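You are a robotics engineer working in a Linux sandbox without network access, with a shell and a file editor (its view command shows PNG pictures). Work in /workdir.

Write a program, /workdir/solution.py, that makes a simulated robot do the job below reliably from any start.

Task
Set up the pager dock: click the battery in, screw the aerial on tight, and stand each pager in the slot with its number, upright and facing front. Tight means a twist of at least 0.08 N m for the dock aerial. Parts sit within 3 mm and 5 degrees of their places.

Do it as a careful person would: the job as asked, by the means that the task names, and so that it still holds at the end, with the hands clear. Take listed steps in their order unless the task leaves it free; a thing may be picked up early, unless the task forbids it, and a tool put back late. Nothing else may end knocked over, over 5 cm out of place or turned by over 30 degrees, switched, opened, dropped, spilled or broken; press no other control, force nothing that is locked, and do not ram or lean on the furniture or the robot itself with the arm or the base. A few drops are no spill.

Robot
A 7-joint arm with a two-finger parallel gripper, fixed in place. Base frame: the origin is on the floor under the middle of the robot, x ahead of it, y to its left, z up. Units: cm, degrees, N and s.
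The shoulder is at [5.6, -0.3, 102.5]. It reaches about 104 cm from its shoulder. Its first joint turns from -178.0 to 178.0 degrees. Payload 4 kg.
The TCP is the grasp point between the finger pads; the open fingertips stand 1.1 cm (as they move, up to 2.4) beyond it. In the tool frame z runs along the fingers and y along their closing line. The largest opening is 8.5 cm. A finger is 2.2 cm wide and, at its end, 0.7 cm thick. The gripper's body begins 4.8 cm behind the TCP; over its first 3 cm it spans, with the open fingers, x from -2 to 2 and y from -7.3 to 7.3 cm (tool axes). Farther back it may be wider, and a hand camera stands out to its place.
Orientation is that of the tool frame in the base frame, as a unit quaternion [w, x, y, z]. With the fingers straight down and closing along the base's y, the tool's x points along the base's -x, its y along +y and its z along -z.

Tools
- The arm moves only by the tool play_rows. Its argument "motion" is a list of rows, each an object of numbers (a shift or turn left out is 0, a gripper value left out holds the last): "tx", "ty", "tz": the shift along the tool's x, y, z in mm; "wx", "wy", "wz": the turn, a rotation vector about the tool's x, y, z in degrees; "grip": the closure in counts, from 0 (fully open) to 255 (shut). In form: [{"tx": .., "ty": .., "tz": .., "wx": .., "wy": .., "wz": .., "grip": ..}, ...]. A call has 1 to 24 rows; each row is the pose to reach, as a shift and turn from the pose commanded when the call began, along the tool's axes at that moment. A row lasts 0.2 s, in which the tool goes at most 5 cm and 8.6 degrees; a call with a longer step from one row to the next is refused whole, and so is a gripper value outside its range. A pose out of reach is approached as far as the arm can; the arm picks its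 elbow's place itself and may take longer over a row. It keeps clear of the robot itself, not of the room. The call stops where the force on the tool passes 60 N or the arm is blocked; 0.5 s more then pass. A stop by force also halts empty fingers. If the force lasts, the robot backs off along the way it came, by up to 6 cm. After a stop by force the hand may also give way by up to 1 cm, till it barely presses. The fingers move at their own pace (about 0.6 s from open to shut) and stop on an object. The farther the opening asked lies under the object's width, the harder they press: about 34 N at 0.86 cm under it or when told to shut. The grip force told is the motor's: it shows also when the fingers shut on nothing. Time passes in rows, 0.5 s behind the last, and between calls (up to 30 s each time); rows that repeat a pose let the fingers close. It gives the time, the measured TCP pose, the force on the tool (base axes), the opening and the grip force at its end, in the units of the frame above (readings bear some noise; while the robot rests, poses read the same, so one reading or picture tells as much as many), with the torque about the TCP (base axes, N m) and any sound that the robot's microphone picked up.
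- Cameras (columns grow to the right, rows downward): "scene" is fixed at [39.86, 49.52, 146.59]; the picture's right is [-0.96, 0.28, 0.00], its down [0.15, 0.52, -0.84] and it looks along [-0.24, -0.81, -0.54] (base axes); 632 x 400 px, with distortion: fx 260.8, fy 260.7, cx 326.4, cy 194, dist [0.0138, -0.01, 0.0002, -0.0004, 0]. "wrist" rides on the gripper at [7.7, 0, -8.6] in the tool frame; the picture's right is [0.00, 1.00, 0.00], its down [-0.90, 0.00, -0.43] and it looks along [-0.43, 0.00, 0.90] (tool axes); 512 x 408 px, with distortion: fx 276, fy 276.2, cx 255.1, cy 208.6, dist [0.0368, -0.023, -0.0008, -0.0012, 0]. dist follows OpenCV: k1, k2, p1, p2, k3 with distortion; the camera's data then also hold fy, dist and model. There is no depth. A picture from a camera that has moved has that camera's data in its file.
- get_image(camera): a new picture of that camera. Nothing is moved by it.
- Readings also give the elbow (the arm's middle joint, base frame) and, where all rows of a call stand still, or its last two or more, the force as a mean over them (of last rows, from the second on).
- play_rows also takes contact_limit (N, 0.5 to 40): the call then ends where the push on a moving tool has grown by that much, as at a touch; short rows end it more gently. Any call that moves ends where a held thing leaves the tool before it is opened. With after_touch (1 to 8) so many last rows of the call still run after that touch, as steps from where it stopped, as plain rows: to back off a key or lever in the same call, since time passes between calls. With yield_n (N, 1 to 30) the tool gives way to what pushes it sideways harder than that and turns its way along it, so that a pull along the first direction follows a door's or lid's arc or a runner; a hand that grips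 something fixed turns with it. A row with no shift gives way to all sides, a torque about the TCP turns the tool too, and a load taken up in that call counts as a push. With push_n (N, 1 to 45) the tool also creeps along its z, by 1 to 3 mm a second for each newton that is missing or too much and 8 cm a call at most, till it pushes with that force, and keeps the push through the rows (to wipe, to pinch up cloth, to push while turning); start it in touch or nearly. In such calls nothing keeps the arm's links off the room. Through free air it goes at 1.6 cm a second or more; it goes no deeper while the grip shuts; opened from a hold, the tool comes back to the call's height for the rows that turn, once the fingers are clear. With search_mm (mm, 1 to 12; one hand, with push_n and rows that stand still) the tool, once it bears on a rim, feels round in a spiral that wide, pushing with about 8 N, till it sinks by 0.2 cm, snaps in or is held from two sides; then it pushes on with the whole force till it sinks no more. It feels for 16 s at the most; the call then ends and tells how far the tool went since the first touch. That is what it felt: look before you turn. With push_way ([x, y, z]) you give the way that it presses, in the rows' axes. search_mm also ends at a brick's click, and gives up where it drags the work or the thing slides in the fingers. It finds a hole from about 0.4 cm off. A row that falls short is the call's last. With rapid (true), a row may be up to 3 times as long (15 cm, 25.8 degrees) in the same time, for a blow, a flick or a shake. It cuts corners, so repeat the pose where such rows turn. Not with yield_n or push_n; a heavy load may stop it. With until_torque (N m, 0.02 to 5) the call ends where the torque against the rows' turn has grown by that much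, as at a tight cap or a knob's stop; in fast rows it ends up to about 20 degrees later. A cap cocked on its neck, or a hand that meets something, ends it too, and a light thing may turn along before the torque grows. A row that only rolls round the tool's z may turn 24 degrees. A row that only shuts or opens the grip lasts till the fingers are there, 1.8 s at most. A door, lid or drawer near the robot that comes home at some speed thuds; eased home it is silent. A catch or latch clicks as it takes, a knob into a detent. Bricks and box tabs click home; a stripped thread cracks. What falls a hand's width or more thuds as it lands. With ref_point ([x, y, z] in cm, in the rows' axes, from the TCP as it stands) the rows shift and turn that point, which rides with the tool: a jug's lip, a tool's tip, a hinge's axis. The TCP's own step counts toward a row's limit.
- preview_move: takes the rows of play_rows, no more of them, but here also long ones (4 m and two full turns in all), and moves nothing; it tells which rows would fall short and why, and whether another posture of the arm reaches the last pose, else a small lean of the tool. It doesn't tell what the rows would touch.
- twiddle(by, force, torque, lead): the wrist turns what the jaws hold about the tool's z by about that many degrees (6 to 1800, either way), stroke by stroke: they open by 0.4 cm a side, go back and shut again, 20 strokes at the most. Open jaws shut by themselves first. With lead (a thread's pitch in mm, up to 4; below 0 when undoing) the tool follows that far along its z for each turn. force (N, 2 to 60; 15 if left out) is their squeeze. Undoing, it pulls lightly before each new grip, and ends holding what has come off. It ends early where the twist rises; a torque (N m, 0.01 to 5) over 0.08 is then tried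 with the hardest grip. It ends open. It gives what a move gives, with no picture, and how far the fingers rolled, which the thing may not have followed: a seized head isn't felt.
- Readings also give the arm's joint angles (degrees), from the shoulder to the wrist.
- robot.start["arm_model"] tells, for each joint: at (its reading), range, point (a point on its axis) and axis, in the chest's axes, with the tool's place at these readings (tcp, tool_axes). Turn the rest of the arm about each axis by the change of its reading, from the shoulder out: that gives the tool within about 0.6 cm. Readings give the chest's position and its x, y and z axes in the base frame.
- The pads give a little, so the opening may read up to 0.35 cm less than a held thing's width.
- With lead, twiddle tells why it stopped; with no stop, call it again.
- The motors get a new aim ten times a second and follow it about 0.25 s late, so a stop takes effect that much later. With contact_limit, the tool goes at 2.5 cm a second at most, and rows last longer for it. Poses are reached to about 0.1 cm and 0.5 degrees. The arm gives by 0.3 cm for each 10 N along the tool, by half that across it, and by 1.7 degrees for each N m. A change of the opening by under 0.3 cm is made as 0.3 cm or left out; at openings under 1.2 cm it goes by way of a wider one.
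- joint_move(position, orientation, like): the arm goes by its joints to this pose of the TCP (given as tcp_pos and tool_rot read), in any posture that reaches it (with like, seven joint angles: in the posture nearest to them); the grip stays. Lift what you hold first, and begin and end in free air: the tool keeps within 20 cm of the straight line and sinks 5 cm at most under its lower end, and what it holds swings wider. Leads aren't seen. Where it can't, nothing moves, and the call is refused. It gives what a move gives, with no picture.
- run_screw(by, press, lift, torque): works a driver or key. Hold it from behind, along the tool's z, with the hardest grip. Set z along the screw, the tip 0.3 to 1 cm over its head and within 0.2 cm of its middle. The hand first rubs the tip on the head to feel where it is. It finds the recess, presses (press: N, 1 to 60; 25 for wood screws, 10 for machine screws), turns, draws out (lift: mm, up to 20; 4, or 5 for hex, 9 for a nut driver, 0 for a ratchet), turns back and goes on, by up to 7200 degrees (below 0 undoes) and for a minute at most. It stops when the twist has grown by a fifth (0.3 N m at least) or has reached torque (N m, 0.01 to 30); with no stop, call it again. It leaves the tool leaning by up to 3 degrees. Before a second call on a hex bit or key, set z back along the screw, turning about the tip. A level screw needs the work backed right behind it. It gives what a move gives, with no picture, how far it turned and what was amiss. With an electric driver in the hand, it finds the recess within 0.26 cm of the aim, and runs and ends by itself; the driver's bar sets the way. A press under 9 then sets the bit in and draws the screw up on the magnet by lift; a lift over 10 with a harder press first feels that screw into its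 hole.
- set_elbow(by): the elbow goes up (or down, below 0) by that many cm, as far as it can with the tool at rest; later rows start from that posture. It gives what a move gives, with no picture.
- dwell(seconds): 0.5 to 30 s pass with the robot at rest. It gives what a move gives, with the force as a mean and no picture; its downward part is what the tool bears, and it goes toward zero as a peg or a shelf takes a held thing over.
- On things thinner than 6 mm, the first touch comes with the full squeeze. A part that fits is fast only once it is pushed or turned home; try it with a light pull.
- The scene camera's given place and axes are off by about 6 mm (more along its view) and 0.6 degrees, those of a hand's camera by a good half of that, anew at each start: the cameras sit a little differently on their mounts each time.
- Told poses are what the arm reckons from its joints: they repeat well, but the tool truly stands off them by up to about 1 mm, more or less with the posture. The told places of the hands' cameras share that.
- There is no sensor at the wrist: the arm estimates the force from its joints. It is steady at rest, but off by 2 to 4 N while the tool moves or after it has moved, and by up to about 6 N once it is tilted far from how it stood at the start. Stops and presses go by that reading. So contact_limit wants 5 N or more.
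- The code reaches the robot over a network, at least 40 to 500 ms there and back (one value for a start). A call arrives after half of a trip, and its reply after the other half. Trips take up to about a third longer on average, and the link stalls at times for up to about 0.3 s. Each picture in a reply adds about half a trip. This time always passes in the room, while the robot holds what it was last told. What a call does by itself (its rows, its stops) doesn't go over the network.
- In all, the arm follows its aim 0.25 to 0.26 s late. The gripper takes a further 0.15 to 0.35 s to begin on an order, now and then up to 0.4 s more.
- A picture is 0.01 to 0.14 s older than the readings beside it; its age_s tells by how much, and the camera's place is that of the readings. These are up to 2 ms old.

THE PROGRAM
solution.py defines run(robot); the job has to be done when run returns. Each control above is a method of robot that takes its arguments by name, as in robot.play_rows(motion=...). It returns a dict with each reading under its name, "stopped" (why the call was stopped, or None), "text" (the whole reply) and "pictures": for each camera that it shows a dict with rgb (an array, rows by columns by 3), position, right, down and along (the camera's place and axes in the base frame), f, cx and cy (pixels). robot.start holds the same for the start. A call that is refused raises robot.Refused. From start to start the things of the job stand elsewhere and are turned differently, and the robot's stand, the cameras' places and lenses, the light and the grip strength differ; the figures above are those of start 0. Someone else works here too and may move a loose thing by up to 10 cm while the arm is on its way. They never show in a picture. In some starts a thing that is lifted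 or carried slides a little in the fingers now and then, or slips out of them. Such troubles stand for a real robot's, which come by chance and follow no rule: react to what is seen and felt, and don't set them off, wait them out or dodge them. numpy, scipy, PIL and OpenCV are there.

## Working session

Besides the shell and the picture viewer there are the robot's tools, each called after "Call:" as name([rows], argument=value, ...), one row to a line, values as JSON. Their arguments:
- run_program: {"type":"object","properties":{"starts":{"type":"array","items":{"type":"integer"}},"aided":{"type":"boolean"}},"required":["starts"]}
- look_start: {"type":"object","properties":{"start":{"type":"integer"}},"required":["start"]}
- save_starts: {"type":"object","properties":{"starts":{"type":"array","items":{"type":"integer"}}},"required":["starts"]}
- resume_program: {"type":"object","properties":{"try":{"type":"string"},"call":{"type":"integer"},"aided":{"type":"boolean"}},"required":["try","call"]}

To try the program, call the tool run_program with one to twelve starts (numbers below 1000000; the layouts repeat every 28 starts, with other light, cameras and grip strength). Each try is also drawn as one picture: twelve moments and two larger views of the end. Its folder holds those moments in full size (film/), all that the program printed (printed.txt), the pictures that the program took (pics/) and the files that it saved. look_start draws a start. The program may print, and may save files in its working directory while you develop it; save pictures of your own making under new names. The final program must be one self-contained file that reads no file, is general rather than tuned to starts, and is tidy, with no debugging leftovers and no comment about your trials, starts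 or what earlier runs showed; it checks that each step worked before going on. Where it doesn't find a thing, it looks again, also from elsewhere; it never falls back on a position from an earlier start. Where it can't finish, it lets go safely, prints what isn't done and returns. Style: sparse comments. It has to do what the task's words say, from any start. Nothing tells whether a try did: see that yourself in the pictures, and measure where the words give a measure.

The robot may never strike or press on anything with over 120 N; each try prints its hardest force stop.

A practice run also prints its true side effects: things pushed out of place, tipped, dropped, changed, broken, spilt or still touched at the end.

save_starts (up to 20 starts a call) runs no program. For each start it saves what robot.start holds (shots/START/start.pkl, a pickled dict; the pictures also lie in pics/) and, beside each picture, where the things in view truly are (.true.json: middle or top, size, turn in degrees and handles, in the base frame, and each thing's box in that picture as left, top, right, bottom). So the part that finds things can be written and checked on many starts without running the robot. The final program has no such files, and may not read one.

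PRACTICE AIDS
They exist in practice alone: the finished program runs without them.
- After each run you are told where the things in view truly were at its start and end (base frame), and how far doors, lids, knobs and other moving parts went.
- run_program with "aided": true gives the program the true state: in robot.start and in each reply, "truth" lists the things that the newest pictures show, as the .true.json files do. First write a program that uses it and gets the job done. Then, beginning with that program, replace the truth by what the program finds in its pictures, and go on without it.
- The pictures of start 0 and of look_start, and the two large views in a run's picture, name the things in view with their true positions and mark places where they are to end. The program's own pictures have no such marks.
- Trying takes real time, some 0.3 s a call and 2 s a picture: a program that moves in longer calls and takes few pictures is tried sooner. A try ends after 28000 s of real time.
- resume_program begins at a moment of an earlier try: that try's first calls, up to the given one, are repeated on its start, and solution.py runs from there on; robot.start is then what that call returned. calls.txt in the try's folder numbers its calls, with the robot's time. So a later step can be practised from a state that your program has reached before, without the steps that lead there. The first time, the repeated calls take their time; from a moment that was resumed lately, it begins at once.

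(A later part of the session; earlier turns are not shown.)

```bash
cd /workdir && cat src/e_find.py
```

```text
# ---------------------------------------------------------------- finding things in pictures

FLAT = (1.0, 1.0, 0, 0, 0, 5)
FREE = (1.0, 1.0, 1.0, 15, 15, 10)


def refine(views, shape, T, slack=FLAT, reaches=(4, 3, 2, 2), others=(), axes=None):
    """Fits a thing's pose, moving it along the given axes (the room's, if none) about its origin."""
    A = pose(np.eye(3) if axes is None else axes[:3, :3], T[:3, 3])
    used = np.flatnonzero(slack)
    spread, rest = np.eye(6)[used], inv(A) @ T

    def moved(v):
        return A @ nudge(v @ spread) @ rest

    jobs = [(w, shape(w, T) if callable(shape) else shape, others, lambda v, w=w: (moved(v), w.cam))
            for w in views if w.inside(w.project(T[:3, 3]), -60)]
    v, share = fit(jobs, np.array(slack)[used], reaches) if jobs else (np.zeros(len(used)), 0.0)
    return moved(v), share


def label_corners(view):
    """The corners of every white label with a red bar above it."""
    grey, found = view.layers[..., GREY], []
    bar = np.float32([[(x, 3.82) for x in np.linspace(-1.4, 1.4, 7)], [(x, 1.4) for x in (-1.3, 1.3, -1.2, 1.2, -1.1, 1.1, 1.3)]])
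    for level in (0.6, 0.45, 0.8, 0.3, 1.0, 1.2, 0.2):
        for c in cv2.findContours((grey > level).astype(np.uint8), cv2.RETR_LIST, cv2.CHAIN_APPROX_SIMPLE)[0]:
            area = cv2.contourArea(c, oriented=True)
            if not 130 < -area < 40000:
                continue
            hull = cv2.convexHull(c, clockwise=True)
            quad = cv2.approxPolyDP(hull, 0.045 * cv2.arcLength(hull, True), True)[:, 0].astype(np.float32)
            if len(quad) != 4 or not 0.7 < -area / cv2.contourArea(quad) < 1.35:
                continue
            if any(np.linalg.norm(quad.mean(0) - q.mean(0)) < 4 for q in found):
                continue
            redness = []
            for k in range(4):
                H = cv2.getPerspectiveTransform(np.float32(LABEL[:, :2]), np.roll(quad, k, 0))
                c = view.sample(view.colour, cv2.perspectiveTransform(bar, H))
                red = np.median((c[..., 0] - c[..., 1]) / (c[..., 0] + 0.08), 1)
                redness.append(red[0] - red[1])
            if max(redness) > 0.13:
                found.append(np.roll(quad, np.argmax(redness), 0))
    return found


def label_poses(view, quad):
    _, turns, shifts, _ = cv2.solvePnPGeneric(LABEL - 0.75 * UP, quad.astype(float), view.K, view.dist, flags=cv2.SOLVEPNP_IPPE)
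    return [view.cam @ pose(cv2.Rodrigues(r)[0], t.ravel()) @ shift(z=-0.75) for r, t in zip(turns, shifts)]


def read_digit(view, T):
    """How well each of the digits 1 to 8 matches a pager's label."""
    ink = view.patch(T @ shift(z=0.75), np.linspace(-0.9, 0.9, 10), np.linspace(2.7, 0.1, 14))[..., GREY]
    return DIGIT_INK @ standardised(-ink)


def find_pagers(view, table=None):
    """The pose and digit match of each pager whose label shows."""
    found = []
    for quad in label_corners(view):
        T, share = None, 0.0
        if table is not None:
            X = view.on_level(quad, table + 1.5)
            if np.abs(np.linalg.norm(X - np.roll(X, 1, 0), axis=1) - 3.2).max() < 0.7:
                up = X[2] + X[3] - X[0] - X[1] + np.cross(UP, X[1] + X[2] - X[0] - X[3])
                T, share = refine([view], PAGER_FACE, shift(*X.mean(0)) @ turn(z=heading(up) - 90) @ shift(*-LABEL.mean(0)))
        if share < 0.75:
            for start in label_poses(view, quad):
                loose, agree = refine([view], PAGER_FACE, start, (3, 3, 3, 20, 20, 20), (4, 3, 3, 2, 2))
                if agree > share + 0.15 * (T is not None and table is not None):
                    T, share = loose, agree
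        if share > 0.55 and view.sees(apply(T, LABEL * [0.6, 1, 1])).all():
            digits = read_digit(view, T)
            if digits.max() > 0.65:
                found.append((T, digits))
    return found


def find_dock(view, table):
    """The dock's pose by its plan view, or None."""
    res, size = 0.5, 180
    plan = np.ones((46, 42, 2), np.float32) * np.float32([0.85, 0.9])
    x, y = np.meshgrid((np.arange(42) - 20.5) * res, (np.arange(46) - 22.5) * res)
    plan[(np.abs(x) < 9) & (np.abs(y) < 10)] = (1, 0)
    for cx, cy, a, b, shade in [(*c, 2.7, 1.3, 0.4) for c in SLOTS.values()] + [(*BAY, 3.2, 2.2, 0.5), (*BAY, 2.6, 1.6, 0.9)]:
        plan[(np.abs(x - cx) < a) & (np.abs(y - cy) < b), 0] = shade
    plan[np.hypot(x - STUD[0], y - STUD[1]) < 0.8] = (0.6, 1.5)
    centre = view.on_level(view.K[:2, 2] * [1, 0.8], table + 3)[0]
    axis = (np.arange(size) - (size - 1) / 2) * res
    layers = np.dstack([view.layers[..., GREY], 4 * view.layers[..., YELLOW]]).clip(-1, 1.3)
    guesses = []
    for yaw in range(0, 360, 5):
        T = shift(*centre) @ turn(z=yaw)
        match = cv2.matchTemplate(view.patch(T, axis, axis, layers), plan, cv2.TM_CCOEFF_NORMED)
        _, score, _, (i, j) = cv2.minMaxLoc(match)
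        guesses.append((score, T @ shift(axis[i] + 20.5 * res, axis[j] + 22.5 * res, -3)))
    score, T = max(guesses, key=lambda g: g[0])
    if score < 0.45:
        return None
    T, share = max((refine([view], DOCK, T @ shift(y=dy), (2, 2, 2, 0, 0, 5), (7, 5, 4, 3, 2, 2)) for dy in (0, -1.2, 1.2)),
                   key=lambda f: f[1])
    return T if share > 0.5 and view.sees(apply(T, [(*STUD, 3), (*BAY, 3), (0, -4, 4)])).all() else None


def calibrate(views, dock, pagers, mount):
    """The hand camera's true mounting and the dock's pose, from the dock, the lying pagers and the open fingers."""
    def camera(w, v):
        return w.told @ mount @ nudge(v[:6])

    def dock_at(v):
        return dock @ shift(*v[6:9]) @ turn(z=v[9])

    def pager_at(k, v):
        x, y, yaw = v[10 + 3 * k:13 + 3 * k]
        return raised(pagers[k], v[8]) @ shift(x, y) @ turn(z=yaw)

    jobs = [(w, DOCK, (), lambda v, w=w: (dock_at(v), camera(w, v))) for w in views]
    jobs += [(w.unblocked(), FINGERS, (), lambda v, w=w: (w.tool, camera(w, v))) for w in views]
    jobs += [(w, PAGER_FACE, (), lambda v, w=w, k=k: (pager_at(k, v), camera(w, v)))
             for w in views for k, T in enumerate(pagers) if w.sees(apply(T, LABEL)).all()]
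    v, share = fit(jobs, [0.4] * 6 + [1, 1, 1, 2] + [1, 1, 2] * len(pagers), (4, 3, 2, 2) if pagers else (7, 5, 4, 3, 2, 2), 1.0)
    return mount @ nudge(v[:6]), dock_at(v), share


def blobs(mask, least):
    n, labels, stats, _ = cv2.connectedComponentsWithStats(mask.astype(np.uint8))
    return [np.argwhere(labels == k)[:, ::-1].astype(float) for k in range(1, n) if stats[k, cv2.CC_STAT_AREA] >= least]


def covered(view, boxes, grow=2):
    """The pixels that these boxes cover."""
    mask = np.zeros(view.rgb.shape[:2], np.uint8)
    for B, h in boxes:
        uv = view.project(apply(B, np.array(list(itertools.product((-1, 1), repeat=3))) * h))
        if (uv > -999).all():
            cv2.fillConvexPoly(mask, cv2.convexHull(np.round(uv).astype(np.int32)), 1)
    return cv2.dilate(mask, np.ones((2 * grow + 1,) * 2, np.uint8)) > 0


def seen_size(view, pixels, z):
    """The middle of a blob at height z, and its area across the line of sight."""
    X = view.on_level(pixels.mean(0), z)[0]
    depth = (X - view.eye) @ view.cam[:3, 2]
    return X, len(pixels) * (depth / view.K[0, 0]) ** 2 * depth / np.linalg.norm(X - view.eye)


def distinct(guesses, gap):
    kept = []
    for T in guesses:
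        if not any(d < gap and a < 30 for d, a in (apart(T, K) for K in kept)):
            kept.append(T)
    return kept


def lettering(views, T):
    """Above 0 where the battery's large lettering lies on its +z face the right way round, below 0 if turned about."""
    contrast = []
    for w in views:
        if unit(w.eye - T[:3, 3]) @ T[:3, 2] > 0.4 and w.sees(apply(T, rectangle((-2, 2), (-1, 1), 1.1))).all():
            c = w.patch(T @ shift(z=1.1), np.linspace(-2, 2, 25), np.array([0.5, 0.3, -0.3, -0.5]), w.colour)
            pale = (c[..., 0] / (c[..., 2] + 0.02)).mean(1)
            contrast.append(pale[:2].mean() - pale[2:].mean())
    return np.median(contrast) if contrast else 0.0


def find_battery(views, table, others):
    """The battery's pose as it lies on the table, or None."""
    spots = []
    for w in views:
        c = w.colour
        mask = (c[..., 2] - c[..., 0] > 0.3 * c[..., 2] + 0.03) & ~covered(w, w.blockers)
        for pixels in blobs(cv2.morphologyEx(mask.astype(np.uint8), cv2.MORPH_CLOSE, np.ones((7, 7))), 120):
            X, area = seen_size(w, pixels, table + 1.3)
            if 9 < area < 34:
                spots.append((w, shift(X[0], X[1], table)))
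    best = (None, 0.6)
    for spot in distinct([T for _, T in spots], 1.5):
        first = next(w for w, T in spots if T is spot)
        for rest in (shift(z=1.1), shift(z=1.75) @ turn(x=90), shift(z=2.75) @ turn(y=90)):
            T, share = max((refine([first], BATTERY, spot @ turn(z=a) @ rest, (1, 1, 0, 0, 0, 20), (8, 6, 4, 2), others)
                            for a in range(0, 180, 30)), key=lambda f: f[1])
            if share > 0.5:
                best = max(best, refine(views, BATTERY, T, others=others), key=lambda f: f[1])
            if share > 0.8:
                break
    if best[0] is None:
        return None
    return max((best[0] @ turn(*v) for v in ((0, 0, 0), (0, 0, 180), (180, 0, 0), (0, 180, 0))), key=lambda T: lettering(views, T))


def find_aerial(views, table, others):
    """The aerial's pose as it stands or lies on the table, or None."""
    guesses = []
    for w in views:
        grey = w.layers[..., GREY]
        mask = (grey < 0.55 * cv2.morphologyEx(grey, cv2.MORPH_CLOSE, np.ones((61, 61)))) & ~covered(w, w.blockers + others, 3)
        for pixels in blobs(mask, 80):
            X, area = seen_size(w, pixels, table + 1.5)
            if not 2.5 < area < 16:
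                continue
            inner = np.zeros(mask.shape, np.uint8)
            inner[pixels[:, 1].astype(int), pixels[:, 0].astype(int)] = 1
            _, depth, _, thickest = cv2.minMaxLoc(cv2.distanceTransform(inner, cv2.DIST_L2, 5))
            base = w.on_level(np.array(thickest, float), table + 1.05)[0]
            if not 0.6 < depth * ((base - w.eye) @ w.cam[:3, 2]) / w.K[0, 0] < 1.6:
                continue
            tip = w.on_level(pixels[np.linalg.norm(pixels - thickest, axis=1).argmax()], table + 0.5)[0]
            spot = shift(base[0], base[1], table)
            guesses.append((w, spot))
            if 4.5 < np.linalg.norm(tip - base) < 7.5:
                guesses.append((w, spot @ turn(z=heading(tip - base) - 90) @ shift(y=-1.1) @ AERIAL_LYING))
    rough = [refine([w], aerial_shape, T, (1, 1, 0, 0, 0, 8 * (T[2, 2] < 0.5)), (5, 3, 2), others) for w, T in guesses]
    best = (None, 0.6)
    for T in distinct([T for T, share in sorted(rough, key=lambda f: -f[1]) if share > 0.55], 1)[:6]:
        best = max(best, refine(views, aerial_shape, T, (1, 1, 0, 0, 0, 5 * (T[2, 2] < 0.5)), others=others), key=lambda f: f[1])
    return best[0]


def standing_points(a, b, table, known):
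    """Points above the table that two views, a sideways step apart, agree on."""
    K, size = a.K, a.rgb.shape[1::-1]
    right = unit(b.eye - a.eye)
    down = unit(np.cross(a.cam[:3, 2], right))
    R = np.c_[right, down, np.cross(right, down)]
    flat, free = [], []
    for w in (a, b):
        maps = cv2.initUndistortRectifyMap(K, w.dist, R.T @ w.cam[:3, :3], K, size, cv2.CV_32FC1)
        flat.append(np.pad(cv2.remap(np.uint8(np.clip(w.colour * 170, 0, 255)), *maps, cv2.INTER_LINEAR), ((0, 0), (128, 0), (0, 0))))
        free.append(cv2.remap(np.uint8(~covered(w, w.blockers + known, 5)), *maps, cv2.INTER_NEAREST) > 0)
    matcher = cv2.StereoSGBM_create(0, 128, 7, P1=600, P2=4000, disp12MaxDiff=1, uniquenessRatio=15, speckleWindowSize=120, speckleRange=1)
    shifts = matcher.compute(*flat)[:, 128:] / 16
    left, right = [f[:, 128:].astype(np.float32).mean(2) for f in flat]
    v, u = np.mgrid[:size[1], :size[0]].astype(np.float32)
    there = np.float32(u - shifts)
    other = cv2.remap(right, there, v, cv2.INTER_LINEAR)

    def spread(p, q):
        return cv2.blur(p * q, (9, 9)) - cv2.blur(p, (9, 9)) * cv2.blur(q, (9, 9))

    agree = spread(left, other) / np.sqrt(np.maximum(spread(left, left) * spread(other, other), 1))
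    good = ((shifts > 5) & (agree > 0.9) & (np.abs(cv2.Sobel(left, cv2.CV_32F, 1, 0)) > 25) & free[0] & (there > 6)
            & (u < size[0] - 6) & (cv2.remap(np.uint8(free[1]), there, v, cv2.INTER_NEAREST) > 0))
    depth = K[0, 0] * np.linalg.norm(b.eye - a.eye) / shifts[good]
    X = a.eye + (np.c_[u[good], v[good], np.ones(len(depth))] @ inv(K).T * depth[:, None]) @ R.T
    return X[(X[:, 2] > table + 2) & (depth < 70)]
```

```bash
cd /workdir && cat src/f_robot.py src/g_world.py
```

```text
# ---------------------------------------------------------------- the robot's controls

def between(A, B, s):
    v = offset(A, B)
    return A @ nudge(v * s)


def route_poses(route, step, swing):
    """Poses along straight legs, at most step (cm) and swing (degrees) apart, without the first."""
    out = []
    for A, B in zip(route, route[1:]):
        d, a = apart(A, B)
        n = max(1, int(np.ceil(max(d / step, a / swing) - 1e-6)))
        out += [between(A, B, (k + 1) / n) for k in range(n)]
    return out


class Arm:
    def __init__(self, robot):
        self.robot, self.kin, self.mount = robot, Kinematics(robot.start), np.eye(4)
        self.note(robot.start)
        self.lens = inv(self.T) @ View(robot.start["pictures"]["wrist"]).told

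    def note(self, reply, goal=None):
        """Takes in a reply; tells whether the goal was reached. The aim is the pose that rows count from."""
        w, x, y, z = reply["tool_rot"]
        self.T = pose(Rotation.from_quat([x, y, z, w]).as_matrix(), reply["tcp_pos"])
        self.q, self.width, self.reply = np.array(reply["joint angles"]), reply["width"], reply
        reached = goal is not None and not reply.get("stopped") and np.less(apart(self.T, goal), (0.5, 2)).all()
        self.aim = between(goal, self.T, 0.4) if reached and np.less(apart(self.T, goal), (0.13, 0.9)).all() else self.T
        return reached

    def heard(self, sound):
        return any(line.startswith("heard") and sound in line for line in self.reply["text"].splitlines())

    def look(self):
        view = View(self.robot.get_image(camera="wrist")["pictures"]["wrist"], self.mount)
        self.T = view.tool = view.told @ inv(self.lens)
        hand = finger_boxes(self.width) + knuckle_boxes(self.width) + HAND_BODY[:1]
        view.blockers = placed(self.T, [(B, h + 0.2) for B, h in hand])
        return view

    def rows(self, poses):
        keys = ("tx", "ty", "tz", "wx", "wy", "wz")
        return [dict(zip(keys, (offset(self.aim, P) * [10, 10, 10, 1, 1, 1]).tolist())) for P in poses]

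    def reaches(self, route):
        poses = route_poses([self.aim, *route], 100, 100)
        return not self.robot.preview_move(motion=self.rows(poses)).get("would fall short")

    def glide(self, *route, step=2.0, swing=6.0, **options):
        """Goes along straight legs; tells whether the last pose was reached."""
        poses = route_poses([self.aim, *route], step, swing)
        for _ in range(4 + len(poses) // 24):
            piece, width = poses[:24], self.width
            if self.note(self.robot.play_rows(motion=self.rows(piece), **options), piece[-1]):
                poses = poses[24:]
            elif "held" in (self.reply["stopped"] or "") and abs(self.width - width) < 0.3:
                poses = poses[np.argmin([np.dot(apart(self.T, P), (1 / step, 1 / swing)) for P in piece]):]
            else:
                break
            if not poses:
                return True
        return False

    def settle(self, T):
        for _ in range(2):
            if not np.less(apart(self.T, T), (0.05, 0.5)).all():
                self.glide(T, step=1)

    def rise(self, h):
        return self.glide(raised(self.aim, h), step=1)

    def lower(self, T, force=7, step=0.2):
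        return self.glide(T, step=step, contact_limit=force)

    def grip(self, width):
        counts = int(round(np.clip(255 * (1 - width / FULL_OPEN), 0, 255)))
        self.note(self.robot.play_rows(motion=[{"grip": counts}]), self.aim)

    def press(self, force, seconds, **options):
        """Pushes straight down."""
        self.note(self.robot.play_rows(motion=[{}] * int(5 * seconds), push_n=force, push_way=(-self.aim[2, :3]).tolist(), **options))

    def swing_to(self, T, like):
        x, y, z, w = Rotation.from_matrix(T[:3, :3]).as_quat()
        try:
            return self.note(self.robot.joint_move(position=T[:3, 3].tolist(), orientation=[w, x, y, z], like=like.tolist()), T)
        except self.robot.Refused:
            return False


# ---------------------------------------------------------------- what is known of the table

Grasp = namedtuple("Grasp", "G width cost final")  # G: the tool's pose in the part's frame
Move = namedtuple("Move", "grasp to final")
SPARES = (1.5, 1.1, 0.7)  # how much wider than a part the fingers open
HOVER = 7.0
AMPLE = 3.0


def pinches(frame, width, level, spots, leans, cost=0.0, final=False):
    """Grasps that close along the frame's x and come from its +z side, the fingertips down to the level."""
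    grasps = []
    for (k, y), lean, flip in itertools.product(enumerate(spots), leans, (0, 180)):
        corner = 1.1 * np.sin(np.radians(lean))
        tips = frame @ shift(0, y - corner, level + abs(corner)) @ turn(x=-lean) @ HAND_DOWN @ turn(z=flip)
        grasps.append(Grasp(tips @ shift(z=-tip_reach(width)), width, cost + 0.3 * k + abs(lean) / 40, final))
    return grasps


class Part:
    """A thing to be put in. Its seats are poses on the dock; it meets their rim when it is `lead` above them."""

    def __init__(self, name, boxes, shape, grasps, rests, seats, lead):
        self.name, self.boxes, self.shape, self.grasps = name, boxes, shape, grasps
        self.rests, self.seats, self.lead = rests, seats, lead
        self.points = skin(boxes, 0.75)
        self.T, self.seated, self.failed = None, False, []


def pager(number):
    over, slot = turn(y=180), shift(*SLOTS[number], PLATE_TOP + 4.6) @ turn(x=90)
    grasps = pinches(np.eye(4), 4.5, -0.5, (1.5, 3.0, 0.2), (25, 30, 35, 40, 45, 55), final=True)
    grasps += pinches(np.eye(4), 4.5, -0.5, (0, 2.5, -2.5), (0, 15, -15, -30, -45))
    grasps += pinches(over, 4.5, -0.5, (1.5, 3.0, -2), (0, 20, -20, 30, 40, 50, 60))
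    grasps += pinches(turn(x=-90), 4.5, 2.4, (0,), (0, 20, -20), 1.0, final=True)
    grasps += [g for s in (90, -90) for g in pinches(turn(y=s), 1.5, -0.3, (2.0,), (0, 30, 45, 60), 1.0)]
    rests = [shift(z=0.75), shift(z=0.75) @ over, shift(z=2.25) @ turn(y=90), shift(z=2.25) @ turn(y=-90), shift(z=4.6) @ turn(x=90)]
    part = Part(f"pager {number}", PAGER_BOXES, pager_shape, grasps, rests, [slot], SLEEVE_TOP - PLATE_TOP)
    part.number = number
    return part


def battery():
    grasps = []
    for yaw, width in ((0, 5.5), (90, 3.5)):
        grasps += pinches(turn(z=yaw), width, -0.15, (0,), (0, 12, -12, 22, -22, 32, -32), final=True)
        for side in (0, 180):
            grasps += pinches(turn(x=side) @ turn(z=yaw), width, -0.8, (0,), (0, 30, -30, 45, -45, 60, -60), 0.2)
    rests = [shift(z=1.1), shift(z=1.75) @ turn(x=90), shift(z=1.75) @ turn(x=-90), shift(z=1.1) @ turn(x=180)]
    return Part("battery", BATTERY_BOXES, BATTERY, grasps, rests, [shift(*BAY, PLATE_TOP + 1.1)], BAY_TOP - PLATE_TOP)


def aerial():
    spins = [turn(z=a) for a in range(0, 360, 30)]
    grasps = [g for R in spins[:6] for g in pinches(R, 2.2, 0.35, (0,), (0, 15, -15, 30, -30, 45, -45), final=True)]
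    grasps += pinches(turn(x=90), 2.2, -0.62, (1.1,), (0, -20, -40, 20, 28, 35, 45, 55, 65))
    seats = [shift(*STUD, THREAD[0]) @ R for R in spins]
    return Part("aerial", AERIAL_BOXES, aerial_shape, grasps, [np.eye(4), AERIAL_LYING], seats, STUD_TOP - THREAD[0])


@functools.lru_cache(None)
def hand_points(width):
    """Points on the hand and the wrist, and the margin that each is to keep."""
    wrist = [box((-4.5, 4.5), (-4.5, 4.5), (-36, -16))]
    groups = ((finger_boxes(width), 0.6, 0.1), (knuckle_boxes(width), 1.1, 0.25), (HAND_BODY, 1.3, 0.5), (wrist, 2.3, 0.8))
    points = [skin(boxes, step) for boxes, step, _ in groups]
    points[-1][:, :2] = 4.6 * unit(points[-1][:, :2])
    margins = np.repeat([g[2] for g in groups], [len(p) for p in points])
    points = np.concatenate(points)
    outer = box_distance(points, [b for g in groups for b in g[0]]) > -0.05
    return points[outer], margins[outer]


class World:
    def __init__(self, unknown_below):
        self.unknown_below, self.table, self.dock, self.clutter, self.top = unknown_below, None, None, None, None
        self.battery, self.aerial = battery(), aerial()
        self.pagers = {n: pager(n) for n in SLOTS}
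        self.parts = [self.battery, self.aerial, *self.pagers.values()]

    def solids(self, *skip):
        groups = [placed(p.T, p.boxes) for p in self.parts if p.T is not None and p not in skip]
        return groups + ([placed(self.dock, DOCK_BOXES)] if self.dock is not None else [])

    def boxes(self, *skip):
        return [b for group in self.solids(*skip) for b in group]

    def map_clutter(self, points):
        """Whatever stands above the table counts as solid down to it."""
        size = (140, 140, 48)
        self.corner = np.r_[self.dock[:2, 3] - 70, self.table]
        points = points[box_distance(points, self.boxes()) > 1.2]
        if len(points):
            points = points[cKDTree(points).query_ball_point(points, 1.0, return_length=True) >= 12]
        cells = np.round(points - self.corner).astype(int)
        cells = cells[((cells >= 0) & (cells < size)).all(1)]
        height = np.zeros(size[:2])
        np.maximum.at(height, (cells[:, 0], cells[:, 1]), cells[:, 2] + 1)
        height[0, 0] = 1
        self.clutter = ndimage.distance_transform_edt(np.arange(size[2]) >= height[..., None]).astype(np.float32)
        self.unknown_below = -np.inf

    def distance(self, X, *skip):
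        """From points to the nearest thing on the table."""
        flat = X.reshape(-1, 3)
        d = np.minimum(flat[:, 2] - self.unknown_below, 3 * AMPLE)
        if self.clutter is not None:
            d = np.minimum(d, ndimage.map_coordinates(self.clutter, (flat - self.corner).T, order=1, mode="nearest") - 1.2)
        for boxes in self.solids(*skip):
            reach = np.linalg.norm(boxes[0][1]) + 2 * AMPLE + 2
            near = np.flatnonzero(((flat - boxes[0][0][:3, 3]) ** 2).sum(1) < reach ** 2)
            d[near] = np.minimum(d[near], box_distance(flat[near], boxes))
        return d.reshape(X.shape[:-1])

    def room(self, poses, width, *skip, load=None):
        """The clearance that the hand, with its load of points, has to spare at each pose."""
        points, margins = hand_points(round(width, 1))
        if load is not None:
            points, margins = np.r_[points, load], np.r_[margins, np.zeros(len(load))]
        X = apply(np.reshape(poses, (-1, 4, 4)), points)
        spare = self.distance(X, *skip) - margins
        if self.table is not None:
            above = X[..., 2] - self.table - margins
            spare = np.minimum(spare, np.where((margins > 0.2) | (above < 0), above, AMPLE))
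        return spare.min(1)


class Planner:
    """Chooses grasps, and resting places on the way where one grasp won't do."""

    def __init__(self, world, kin):
        self.world, self.kin = world, kin

    def strain(self, poses):
        """How awkward each pose is for the arm (inf: out of reach, or a link meets something)."""
        q, cost = self.kin.postures(poses)
        best = cost.argmin(1)
        rows = np.arange(len(best))
        links = self.kin.links(q[rows, best])[1]
        return np.where(self.world.distance(links[:, 4:16]).min(1) > 6, cost[rows, best], np.inf)

    def rate(self, part, T, grasps):
        """The cost of coming down on, or leaving, the part at T with each grasp."""
        poses = np.array([T @ g.G for g in grasps]).reshape(-1, 4, 4)
        cost = np.where(poses[:, 2, 2] < -0.25, 0.0, np.inf)
        live = np.flatnonzero(np.isfinite(cost))
        if len(live):
            cost[live] = np.maximum(self.strain(poses[live]), self.strain(raised(poses[live], HOVER)))
        for width in {g.width for g in grasps}:
            for spare, h in ((SPARES[-1], 0), (0, 0), (SPARES[-1], 2), (SPARES[-1], 4.5), (SPARES[-1], HOVER)):
                live = [i for i, g in enumerate(grasps) if g.width == width and cost[i] < 6]
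                if live:
                    room = self.world.room(raised(poses[live], h), width + spare, part)
                    cost[live] += np.where(room > 0, np.maximum(0, 1 - room / 0.8) * 0.7, np.inf)
        return np.where(cost < 6, cost, np.inf)

    def opening(self, part, T, width):
        """The widest opening for which there is room on the way down to the tool pose T."""
        poses = [raised(T, h) for h in (0, 2, 4.5, HOVER)]
        return next((width + s for s in SPARES if self.world.room(poses, width + s, part).min() > 0.1), width + SPARES[-1])

    def spots(self, part, rest):
        """Free places where the part can rest on the table, the handiest first."""
        world = self.world
        low, high = world.top.min(0), world.top.max(0)
        xy = [p for p in itertools.product(np.arange(low[0], high[0], 3.0), np.arange(low[1], high[1], 3.0))
              if cv2.pointPolygonTest(world.top, p, True) > 2]
        facing = heading(world.dock[:3, 0])
        poses = np.array([shift(*p, world.table) @ turn(z=facing + a) @ rest for p in xy for a in range(0, 360, 30)])
        X = apply(poses, skin(part.boxes, 2.3))
        room = world.distance(X, part).min(1)
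        outside = -np.array([min(cv2.pointPolygonTest(world.top, tuple(p), True) for p in x[::3, :2]) for x in X])
        effort = np.array([np.dot(apart(part.T, S), (0.03, 0.004)) for S in poses]) + np.maximum(0, 1 - room / 4)
        return [(effort[i], poses[i]) for i in np.argsort(effort) if room[i] > 1.5 and outside[i] < 0.5]

    def stopovers(self, part, ahead, wanted):
        """The cost from holding the part with each wanted grasp to its seat, with one more stop on the table, and that stop."""
        grasps, bias = part.grasps, np.array([g.cost for g in part.grasps])
        costs, stops = np.full(len(grasps), np.inf), [None] * len(grasps)
        for k, rest in enumerate(part.rests):
            upper = np.array([(rest @ g.G)[2, 2] < -0.35 for g in grasps])
            first = np.array([j for j in wanted if upper[j]][:30], int)
            then = [j for j in np.argsort(ahead + bias) if upper[j] and np.isfinite(ahead[j])][:14]
            spots, hits = self.spots(part, rest) if len(first) and then else [], 0
            for effort, S in spots[:60] + spots[60::max(1, len(spots) // 150) | 1]:
                onward = (self.rate(part, S, [grasps[j] for j in then]) + (ahead + bias)[then]).min()
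                if np.isfinite(onward):
                    cost = self.rate(part, S, [grasps[j] for j in first]) + onward + effort + 1 + 2 * (k > 0)
                    for j, c in zip(first, cost):
                        costs[j], stops[j] = min((costs[j], stops[j]), (c, S), key=lambda f: f[0])
                    hits += np.isfinite(cost).any()
                if hits >= 25:
                    break
            if hits >= 25 and len(wanted) < len(grasps):
                break
        return costs, stops

    def next_move(self, part):
        """The grasp to take now, and the part's next pose: in its seat, or on the table."""
        grasps, bias = part.grasps, np.array([g.cost for g in part.grasps])
        here = self.rate(part, part.T, grasps) + bias
        for T in part.failed:
            here += [2 * np.less(apart(T, part.T @ g.G), (4, 18)).all() for g in grasps]
        if not np.isfinite(here).any():
            raise Cramped(f"no room for the hand at the {part.name}")
        finals = [i for i, g in enumerate(grasps) if g.final]
        seats = [self.world.dock @ S for S in part.seats]
        there = np.full((len(seats), len(grasps)), np.inf)
        there[:, finals] = [self.rate(part, S, [grasps[i] for i in finals]) for S in seats]
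        k, i = np.unravel_index((here + there).argmin(), there.shape)
        direct, ahead = here[i] + there[k, i], there.min(0)
        for _ in range(3 * (direct > 5.5)):
            costs, stops = self.stopovers(part, ahead, np.argsort(here)[:np.isfinite(here).sum()])
            j = (here + costs).argmin()
            if here[j] + costs[j] < direct + 3:
                return Move(grasps[j], stops[j], False)
            if np.isfinite(direct):
                break
            ahead = np.minimum(ahead, self.stopovers(part, ahead, np.argsort(bias))[0])
        if not np.isfinite(direct):
            raise Trouble(f"found no way to turn the {part.name} for its place")
        return Move(grasps[i], part.seats[k], True)

    def stroke(self, part):
        """Tool poses, 15 degrees apart, for one clockwise stroke on the aerial."""
        grasps, best = pinches(np.eye(4), 2.2, 0.4, (0,), (0, 10, 20, 30, 40)), (np.inf, None)
        spins = [self.world.dock @ part.seats[0] @ turn(z=-a) for a in range(0, 360, 15)]
        costs = np.array([self.rate(part, S, grasps) for S in spins]) + [g.cost for g in grasps]
        for (steps, extra), k in itertools.product(((6, 0), (4, 1), (2, 3)), range(len(spins))):
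            run = (k + np.arange(steps + 1)) % len(spins)
            cost = costs[run].max(0) + extra
            best = min(best, (cost.min(), [spins[j] @ grasps[cost.argmin()].G for j in run]), key=lambda f: f[0])
        if best[1] is None:
            raise Trouble("no room to turn the aerial")
        return best[1]
```

```bash
cd /workdir && cat src/h_job.py
```

```text
# ---------------------------------------------------------------- moving about and looking

CAMERA_DOWN = turn(x=180)  # looking down, the picture's top towards +y


class Scout:
    def __init__(self, robot):
        self.arm = Arm(robot)
        self.world = World(self.arm.T[2, 3] - 3)
        self.plan = Planner(self.world, self.arm.kin)
        self.held, self.hold = None, None  # hold: the tool's pose in the held part's frame

    def room(self, poses):
        load = None if self.held is None else apply(inv(self.hold), self.held.points)
        room = self.world.room(poses, self.arm.width, self.held, load=load)
        if self.world.table is not None:
            points = hand_points(round(self.arm.width, 1))[0] if load is None else load
            room = np.minimum(room, apply(np.reshape(poses, (-1, 4, 4)), points)[..., 2].min(1) - self.world.table)
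        return room

    def clear(self, A, B, least):
        return self.room([A] + route_poses([A, B], 1.0, 3.0)).min() >= least

    def lifts(self, target, heights):
        """Pairs of poses above the tool and the target, with a free way up and down."""
        start = self.arm.T
        low, ends = min(start[2, 3], target[2, 3]), np.minimum(self.room([start, target]), 0)
        for h in heights if ends[1] > -0.3 else ():
            A, B = [raised(T, max(0, low + h - T[2, 3])) for T in (start, target)]
            if not (self.clear(start, A, ends[0] - 0.4) and self.clear(B, target, ends[1] - 0.1)):
                return
            yield A, B

    def follow(self, *route):
        if not self.arm.glide(*route) and self.arm.reply["stopped"]:
            raise Trouble("the arm was stopped on its way")
        if abs(self.arm.q[2]) > 45:
            self.arm.note(self.arm.robot.set_elbow(by=12), self.arm.aim)
        return np.less(apart(self.arm.T, route[-1]), (0.6, 3)).all()

    def travel(self, target, *onward):
        """Goes to the target over whatever is in the way, in a posture that serves the onward poses too."""
        margin = 1.0 if self.held is None else 1.7
        for A, B in self.lifts(target, (0, 2, 4, 7, 10, 14, 19, 25, 32)):
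            if self.clear(A, B, margin):
                if self.arm.reaches([A, B, target, *onward]) and self.follow(A, B, target):
                    return True
                break
        for A, B in self.lifts(target, (0, 5, 10, 16, 24, 32)):
            if self.room([A, B]).min() > 2.5:
                posture = self.posture(A, B, target, *onward)
                if posture is not None and self.follow(A) and self.swing(B, posture):
                    return self.follow(target)
        return bool(onward) and self.travel(target)

    def posture(self, start, *poses):
        """Joint angles for the first of the poses that lead on well to the others, or None."""
        arm = self.arm
        q, cost = arm.kin.postures(np.array(poses))
        total = cost[-1]
        for k in reversed(range(len(poses) - 1)):
            total = cost[k] + (total + np.abs(q[k][:, None] - q[k + 1]).max(-1) / 60).min(1)
        total = total + np.abs(q[0] - arm.q).max(1) / 200
        now = arm.kin.near(start, arm.q)
        return next((q[0, i] for i in np.argsort(total)[:8] if total[i] < total.min() + 2.5 and self.swings(now, q[0, i])), None)

    def swings(self, q, goal):
        poses, links = self.arm.kin.links(np.linspace(q, goal, 60))
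        sink = poses[[0, -1], 2, 3].min() - poses[:, 2, 3].min()
        return sink < 4.5 and self.room(poses).min() > 2 and self.world.distance(links[:, 4:]).min() > 6

    def swing(self, T, posture):
        return self.swings(self.arm.q, posture) and self.arm.swing_to(T, posture)

    def look_at(self, spot, distance, side=0, tilt=10, rolls=(0, 180, 90, -90)):
        """A picture of the spot from about that distance and side of the dock, or None."""
        arm, facing = self.arm, heading(self.world.dock[:3, 0])
        options = np.array(list(itertools.product((0, 4, 9, 15), (0, 25, -25, 55, -55), (0, -12, 12, -25), rolls)))
        poses = np.array([shift(*spot) @ turn(z=facing + side + a) @ turn(x=tilt + b) @ shift(z=distance + d) @ turn(z=roll)
                          @ turn(x=-10) @ CAMERA_DOWN @ inv(arm.lens) for d, a, b, roll in options])
        cost = np.abs(options) @ [1 / 4, 1 / 30, 1 / 15, 0] + [apart(arm.T, T)[1] / 90 for T in poses] + self.plan.strain(poses)
        order = np.argsort(cost)[:min(80, np.isfinite(cost).sum())]
        for T in poses[order][self.room(poses[order]) > 2][:4] if len(order) else ():
            if self.travel(T):
                return arm.look()
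        return None

    def find_dock(self):
        arm, world = self.arm, self.world
        seen = [T[:3, 3] for T, _ in find_pagers(View(arm.robot.start["pictures"]["wrist"]))]
        bearing = heading((np.mean(seen, 0) if seen else arm.T[:3, 3]) - arm.kin.shoulder)
        height = max(arm.T[2, 3] + 4, np.median(seen, 0)[2] + 35) if seen else arm.T[2, 3] + 13
        for side, lean in itertools.product((0, -25, 25, -55, 55, -90, 90), (35, 20)):
            T = shift(*arm.kin.shoulder[:2], height) @ turn(z=bearing + side - 90) @ shift(y=42) @ turn(x=lean) @ HAND_DOWN
            if not self.travel(T):
                continue
            view = arm.look()
            seen += [T[:3, 3] for T, _ in find_pagers(view)]
            dock = find_dock(view, np.median(seen, 0)[2] - 0.75) if seen else None
            if dock is not None:
                world.dock, world.table = dock, dock[2, 3]
                return view
        raise Trouble("the dock isn't to be seen")

    def sweep(self):
        """Pairs of pictures, a step apart, from high above the dock and both its sides."""
        pairs = []
        for x in sorted((-20, -3, 12), key=lambda x: np.linalg.norm(apply(self.world.dock, (x, 0, 0)) - self.arm.T[:3, 3])):
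            T = self.world.dock @ shift(x, -7, 43) @ CAMERA_DOWN @ inv(self.arm.lens)
            if self.travel(T):
                first = self.arm.look()
                if self.arm.glide(self.arm.T @ shift(y=4.5)):
                    pairs.append((first, self.arm.look()))
        if not pairs:
            raise Trouble("the hand can't get above the dock")
        return pairs

    def recalibrate(self, views):
        arm, world = self.arm, self.world
        lying = [p.T for p in world.pagers.values() if p.T is not None and p.T[2, 2] > 0.9999]
        mount, dock, share = calibrate(views, world.dock, lying, arm.mount)
        if share < 0.4:
            raise Trouble("the pictures of the dock don't agree")
        for part in world.parts:
            part.T = None if part.T is None else raised(part.T, dock[2, 3] - world.table)
        arm.mount, world.dock, world.table = mount, dock, dock[2, 3]
        for view in views:
            view.cam, view.pagers = view.told @ mount, None

    def survey(self):
        world = self.world
        views = [self.find_dock()]
        pairs = self.sweep()
        views += [view for pair in pairs for view in pair]
        self.recalibrate(views)
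        self.identify(views)
        world.map_clutter(np.concatenate([standing_points(a, b, world.table, world.boxes()) for a, b in pairs]))
        middle = apply(world.dock, (0, -3, 3))
        close = [self.look_at(middle, 25, side, tilt, [roll]) for side, tilt, roll in ((40, 15, 0), (-40, 15, 0), (0, 20, 180))]
        views += [view for view in close if view]
        self.recalibrate(views)
        self.identify(views)
        self.search(world.parts, apply(world.dock, (0, -17, 0)))
        world.top = cv2.convexHull(np.float32(skin(world.boxes(), 20)[:, :2]))[:, 0]

    def identify(self, views):
        """Gives their poses to the loose pagers whose labels show, and to the parts that are missing."""
        world, groups = self.world, []
        for view in views:
            view.pagers = find_pagers(view, world.table) if view.pagers is None else view.pagers
            for T, digits in view.pagers:
                group = next((g for g in groups if apart(g[0][0], T)[0] < 2), None)
                if group is None:
                    groups.append(group := [])
                group.append((T, digits, view))
        groups = [g for g in groups if len(g) > 1 or g[0][0][2, 2] > 0.9999]
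        scores = np.reshape([np.mean([f[1] for f in g], 0) for g in groups], (-1, 8))
        for i, n in zip(*linear_sum_assignment(-scores)):
            part, T = world.pagers[n + 1], max((f[0] for f in groups[i]), key=lambda T: T[2, 2])
            if not part.seated and scores[i, n] > max(0.8, scores[i].max() - 0.05):
                part.T = refine([f[2] for f in groups[i]], PAGER_FACE, T, FLAT if T[2, 2] > 0.9999 else FREE)[0]
        for part, finder in ((world.battery, find_battery), (world.aerial, find_aerial)):
            if part.T is None:
                part.T = finder(views, world.table, world.boxes())

    def search(self, parts, near):
        """Looks round a spot, and then all round the dock, until the parts are found."""
        dock, views = self.world.dock, []
        near = np.r_[near[:2], self.world.table]
        stations = [(near, 0, 12), (near, 60, 25), (near, -60, 25)]
        for tilt, side in ((15, 0), (30, 40)):
            spots = apply(dock, [(x, y, 0) for x in (-26, -9, 9, 20) for y in (-16, 2)])
            stations += [(p, side * np.sign(x), tilt) for p, x in zip(spots, apply(inv(dock), spots)[:, 0])]
        for spot, side, tilt in stations:
            if all(p.T is not None for p in parts):
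                return
            view = self.look_at(spot, 29, side, tilt)
            views += [view] if view else []
            if view and len(views) > 1:
                self.identify(views[-3:])

    def refit_dock(self, view):
        world = self.world
        loose = [b for p in world.parts if p.T is not None for b in placed(p.T, p.boxes)]
        T, share = refine([view], DOCK, world.dock, FLAT, (8, 5, 3, 2, 2), loose)
        log("dock", np.round(offset(world.dock, T)[[0, 1, 5]], 2), round(share, 2))
        if share < 0.45:
            return False
        for part in world.parts:
            if part.seated:
                part.T = T @ inv(world.dock) @ part.T
        world.dock = T
        return True

    def height_in_seat(self, part, seat):
        """Refits the dock, and gives how far the part stands above its seat; None if it isn't there."""
        world = self.world
        for side, tilt in ((0, 25), (45, 30), (-45, 30)):
            view = self.look_at(apply(world.dock, (0, seat[1, 3] / 2, 4)), 25, side, tilt)
            if view and self.refit_dock(view):
                S = world.dock @ seat
                T, share = max((refine([view], part.shape, raised(S, h), (0.05, 0.05, 0.5, 2, 2, 0), (6, 4, 2, 2), world.boxes(part))
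                                for h in (0, 0.6)), key=lambda f: f[1])
                log("seat", np.round(offset(pose(world.dock[:3, :3], S[:3, 3]), pose(T[:3, :3] @ seat[:3, :3].T, T[:3, 3])), 2), round(share, 2))
                if share > 0.5 and np.linalg.norm((T - S)[:2, 3]) < 0.3 and apart(S, T)[1] < 5:
                    return T[2, 3] - S[2, 3]
        return None


# ---------------------------------------------------------------- the job

HOPS = [(0, 0), (0, 0), (0, 0.13), (0, -0.13), (0.12, 0), (-0.12, 0), (0, 0.26), (0, -0.26),
        (0.15, 0.15), (-0.15, -0.15), (0.15, -0.15), (-0.15, 0.15)]


def log(*a):
    LOG.append(" ".join(str(x) for x in a))


LOG = []


class Job(Scout):
    def sight(self, part):
        """Refits the part below the open fingers."""
        spins = part is self.world.aerial and part.T[2, 2] > 0.9
        T, share = refine([self.arm.look()], part.shape, part.T, (1, 1, 0, 0, 0, 0 if spins else 5), (8, 5, 3, 2), self.world.boxes(part))
        log("sight", np.round(offset(part.T, T)[[0, 1, 5]], 2), round(share, 2))
        if share < 0.55:
            raise Trouble(f"the {part.name} isn't where it was")
        part.T = T

    def reach_for(self, part, T, width, *onward):
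        """Brings the open fingers above the tool pose T."""
        opening = self.plan.opening(part, T, width)
        if self.arm.width > opening + 0.3:
            self.arm.grip(opening)
        if not self.travel(raised(T, HOVER), T, *onward):
            raise Trouble(f"no way to the {part.name}")
        if self.arm.width < opening - 0.2:
            self.arm.grip(opening)

    def come_down(self, T):
        arm = self.arm
        if not arm.lower(T, 8, 0.25):
            if arm.T[2, 3] > T[2, 3] + 0.3:
                raise Trouble("the fingers met something")
            arm.rise(0.2)

    def pick(self, part, grasp, S):
        arm = self.arm
        T, place = part.T @ grasp.G, S @ grasp.G
        part.failed.append(T)
        self.reach_for(part, T, grasp.width, raised(T, 4), raised(place, 6), place)
        for h in (2.2, 0):
            self.sight(part)
            if self.world.room([part.T @ grasp.G], arm.width, part)[0] < -0.15:
                raise Trouble(f"the {part.name} lies too close to something")
            self.come_down(raised(part.T @ grasp.G, h))
        arm.grip(0)
        self.held, self.hold, self.width, self.source = part, inv(part.T) @ arm.T, grasp.width, arm.T
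        self.check_grip()
        part.failed.pop()
        arm.rise(3.5)
        self.check_hold()

    def gripping(self):
        return self.held is not None and abs(self.arm.width - self.width) < 0.5

    def check_grip(self):
        if not self.gripping():
            raise Trouble(f"the {self.held.name} isn't in the fingers")

    def check_hold(self):
        """Sees how the part lies in the fingers, and gives how far it has slid."""
        self.check_grip()
        view, part, before = self.arm.look(), self.held, self.hold
        steps = [np.eye(6)[k] * s * (0.5, 0, 0.5, 0, 8)[k] for k in (0, 2, 4) for s in (-1, 1)]
        grid = [(x, 0, z, 0, a, 0) for x, z, a in itertools.product(*[np.linspace(-r, r, 5) for r in (1.4, 1.4, 30)])]
        best = (None, 0.45)
        for starts, enough in (([np.zeros(6)], 0.88), (steps, 0.6), (grid, 0)):
            for v in starts:
                T, share = refine([view], part.shape, view.tool @ nudge(v) @ inv(before), (0.4, 0.1, 0.4, 1, 5, 1), (7, 4, 2, 2), axes=view.tool)
                if share > best[1] + 0.04:
                    best = (T, share)
            if best[1] > enough:
                break
        if best[0] is not None:
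            self.hold = inv(best[0]) @ view.tool
        log("hold", np.round(offset(inv(before), inv(self.hold)), 2), round(best[1], 2))
        return np.linalg.norm(apply(inv(self.hold), part.points) - apply(inv(before), part.points), axis=1).max()

    def height(self, S):
        self.check_grip()
        return (self.arm.T @ inv(self.hold) - S)[2, 3]

    def let_go(self, T):
        part, self.held = self.held, None
        self.arm.grip(self.plan.opening(part, self.arm.T, self.width))
        part.T = T
        self.arm.rise(HOVER)

    def carry(self, S, height):
        """Brings the held part that far above the pose S."""
        if not self.travel(raised(S @ self.hold, height + 2), S @ self.hold):
            raise Trouble(f"no way to the place for the {self.held.name}")
        self.check_hold()
        self.line_up(S, height)

    def line_up(self, S, height):
        if self.world.room([S @ self.hold], self.width + SPARES[-1], self.held)[0] < -0.25:
            raise Trouble(f"the {self.held.name} has slid too far in the fingers")
        self.arm.settle(raised(S @ self.hold, height))

    def put_down(self, S):
        self.carry(S, 1.0)
        self.arm.lower(raised(S @ self.hold, -0.15))
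        if self.height(S) > 0.4:
            self.check_hold()
            if self.height(S) > 0.4:
                raise Trouble(f"something is in the way of the {self.held.name}")
        self.let_go(S)

    def fetch(self, part):
        """Takes the part so that it can go into its seat, and gives that seat."""
        for _ in range(5):
            move = self.plan.next_move(part)
            log("move", part.name, move.final, np.round(move.grasp.G[:3, 2:].T, 1).tolist())
            self.pick(part, move.grasp, self.world.dock @ move.to if move.final else move.to)
            if move.final:
                return move.to
            self.put_down(move.to)
        raise Trouble(f"couldn't get hold of the {part.name} the right way")

    def insert(self, part, push):
        """Feels for the seat in small hops until the push tells that the part is in; then lets it go."""
        seat = self.fetch(part)
        S, above = self.world.dock @ seat, part.lead + 0.5
        self.carry(S, above)
        for hop in HOPS:
            aim = self.world.dock @ shift(*hop) @ seat
            for _ in range(3):
                slid = self.check_hold()
                self.line_up(aim, above)
                if slid < 0.25:
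                    break
            self.arm.lower(raised(aim @ self.hold, -0.2), step=0.13)
            log("touch", hop, round(self.height(S), 2))
            if push(S):
                log("in", round(self.height(S), 2))
                return self.let_go(S)
            self.arm.rise(above - self.height(S))
        raise Trouble(f"the {part.name} doesn't go into its place")

    def click_home(self, S):
        for force in (25, 45):
            self.arm.press(force, 2)
            if self.arm.heard("snap"):
                return True
        self.check_hold()
        return self.height(S) < 0.2

    def rest_on_stud(self, S):
        return self.height(S) < 0.22

    def slide_home(self, S):
        for _ in range(3):
            if 0.2 < self.height(S) < self.held.lead - 0.3:
                self.arm.lower(raised(self.arm.T, -self.height(S) - 0.15), 9, 0.13)
        return self.height(S) < self.held.lead - 0.8

    def tighten(self, part):
        """Turns the aerial stroke by stroke, with a grip light enough to slip once it is tight."""
        arm, poses, twists = self.arm, self.plan.stroke(part), []
        self.reach_for(part, poses[0], 2.2, *poses)
        self.come_down(poses[0])
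        for k in range(22 * 6 // (len(poses) - 1)):
            turns = k * (len(poses) - 1) / 24
            stroke = [raised(T, -min(0.1 * turns, THREAD[0] - THREAD[1])) for T in poses]
            arm.glide(*stroke[:None if k else 1][::-1], swing=8)
            arm.grip(1.9 if k < 20 else 0)
            if abs(arm.width - 2.2) > 0.25:
                raise Trouble("the aerial isn't in the fingers")
            for i in range(1, len(stroke), 2):
                arm.glide(*stroke[i:i + 2], swing=8)
                twists.append(arm.reply["torque"][2])
                if "heard" in arm.reply["text"]:
                    log("heard", k, arm.reply["text"])
            arm.grip(3.0)
        log("twists", np.round(np.mean(np.reshape(twists, (-1, 3)), 1), 2))
        arm.rise(HOVER + 1)

    def fit_part(self, part):
        world, seat = self.world, part.seats[0]
        self.insert(part, self.click_home if part is world.battery else self.rest_on_stud if part is world.aerial else self.slide_home)
        part.seated = True
        height = self.height_in_seat(part, seat)
        if part is world.aerial and height is not None:
            self.tighten(part)
            height = self.height_in_seat(part, raised(seat, THREAD[1] - THREAD[0]))
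        if height is None or height > 0.3:
            part.seated = False
            raise Trouble(f"the {part.name} isn't in its place")

    def withdraw(self):
        """Puts back what is held, and lifts the hand clear."""
        arm = self.arm
        if self.gripping():
            try:
                self.travel(raised(self.source, 4), self.source)
            except Trouble:
                pass
        if self.gripping():
            arm.lower(raised(arm.T, min(0, self.source[2, 3] - arm.T[2, 3]) - 0.2))
            self.let_go(self.held.T)
        self.held = None
        arm.rise(max(0, self.world.table + 16 - arm.T[2, 3]))
        arm.grip(FULL_OPEN)

    def place(self, part):
        for _ in range(7):
            try:
                if part.T is None:
                    raise Trouble(f"the {part.name} isn't to be seen")
                return self.fit_part(part)
            except Trouble as trouble:
                reason = trouble
                print(part.name, trouble)
                log("TROUBLE", trouble)
            near = self.arm.T[:3, 3] if part.T is None or (self.held and not self.gripping()) else part.T[:3, 3]
            self.withdraw()
            part.T = None
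            self.search([part], near)
            if part.T is None:
                break
        print(f"Not done: {reason}.")


def run(robot):
    job = Job(robot)
    job.survey()
    world = job.world
    for part in [world.battery, world.aerial] + [world.pagers[n] for n in (4, 8, 3, 7, 2, 6, 1, 5)]:
        job.place(part)
    job.withdraw()
```

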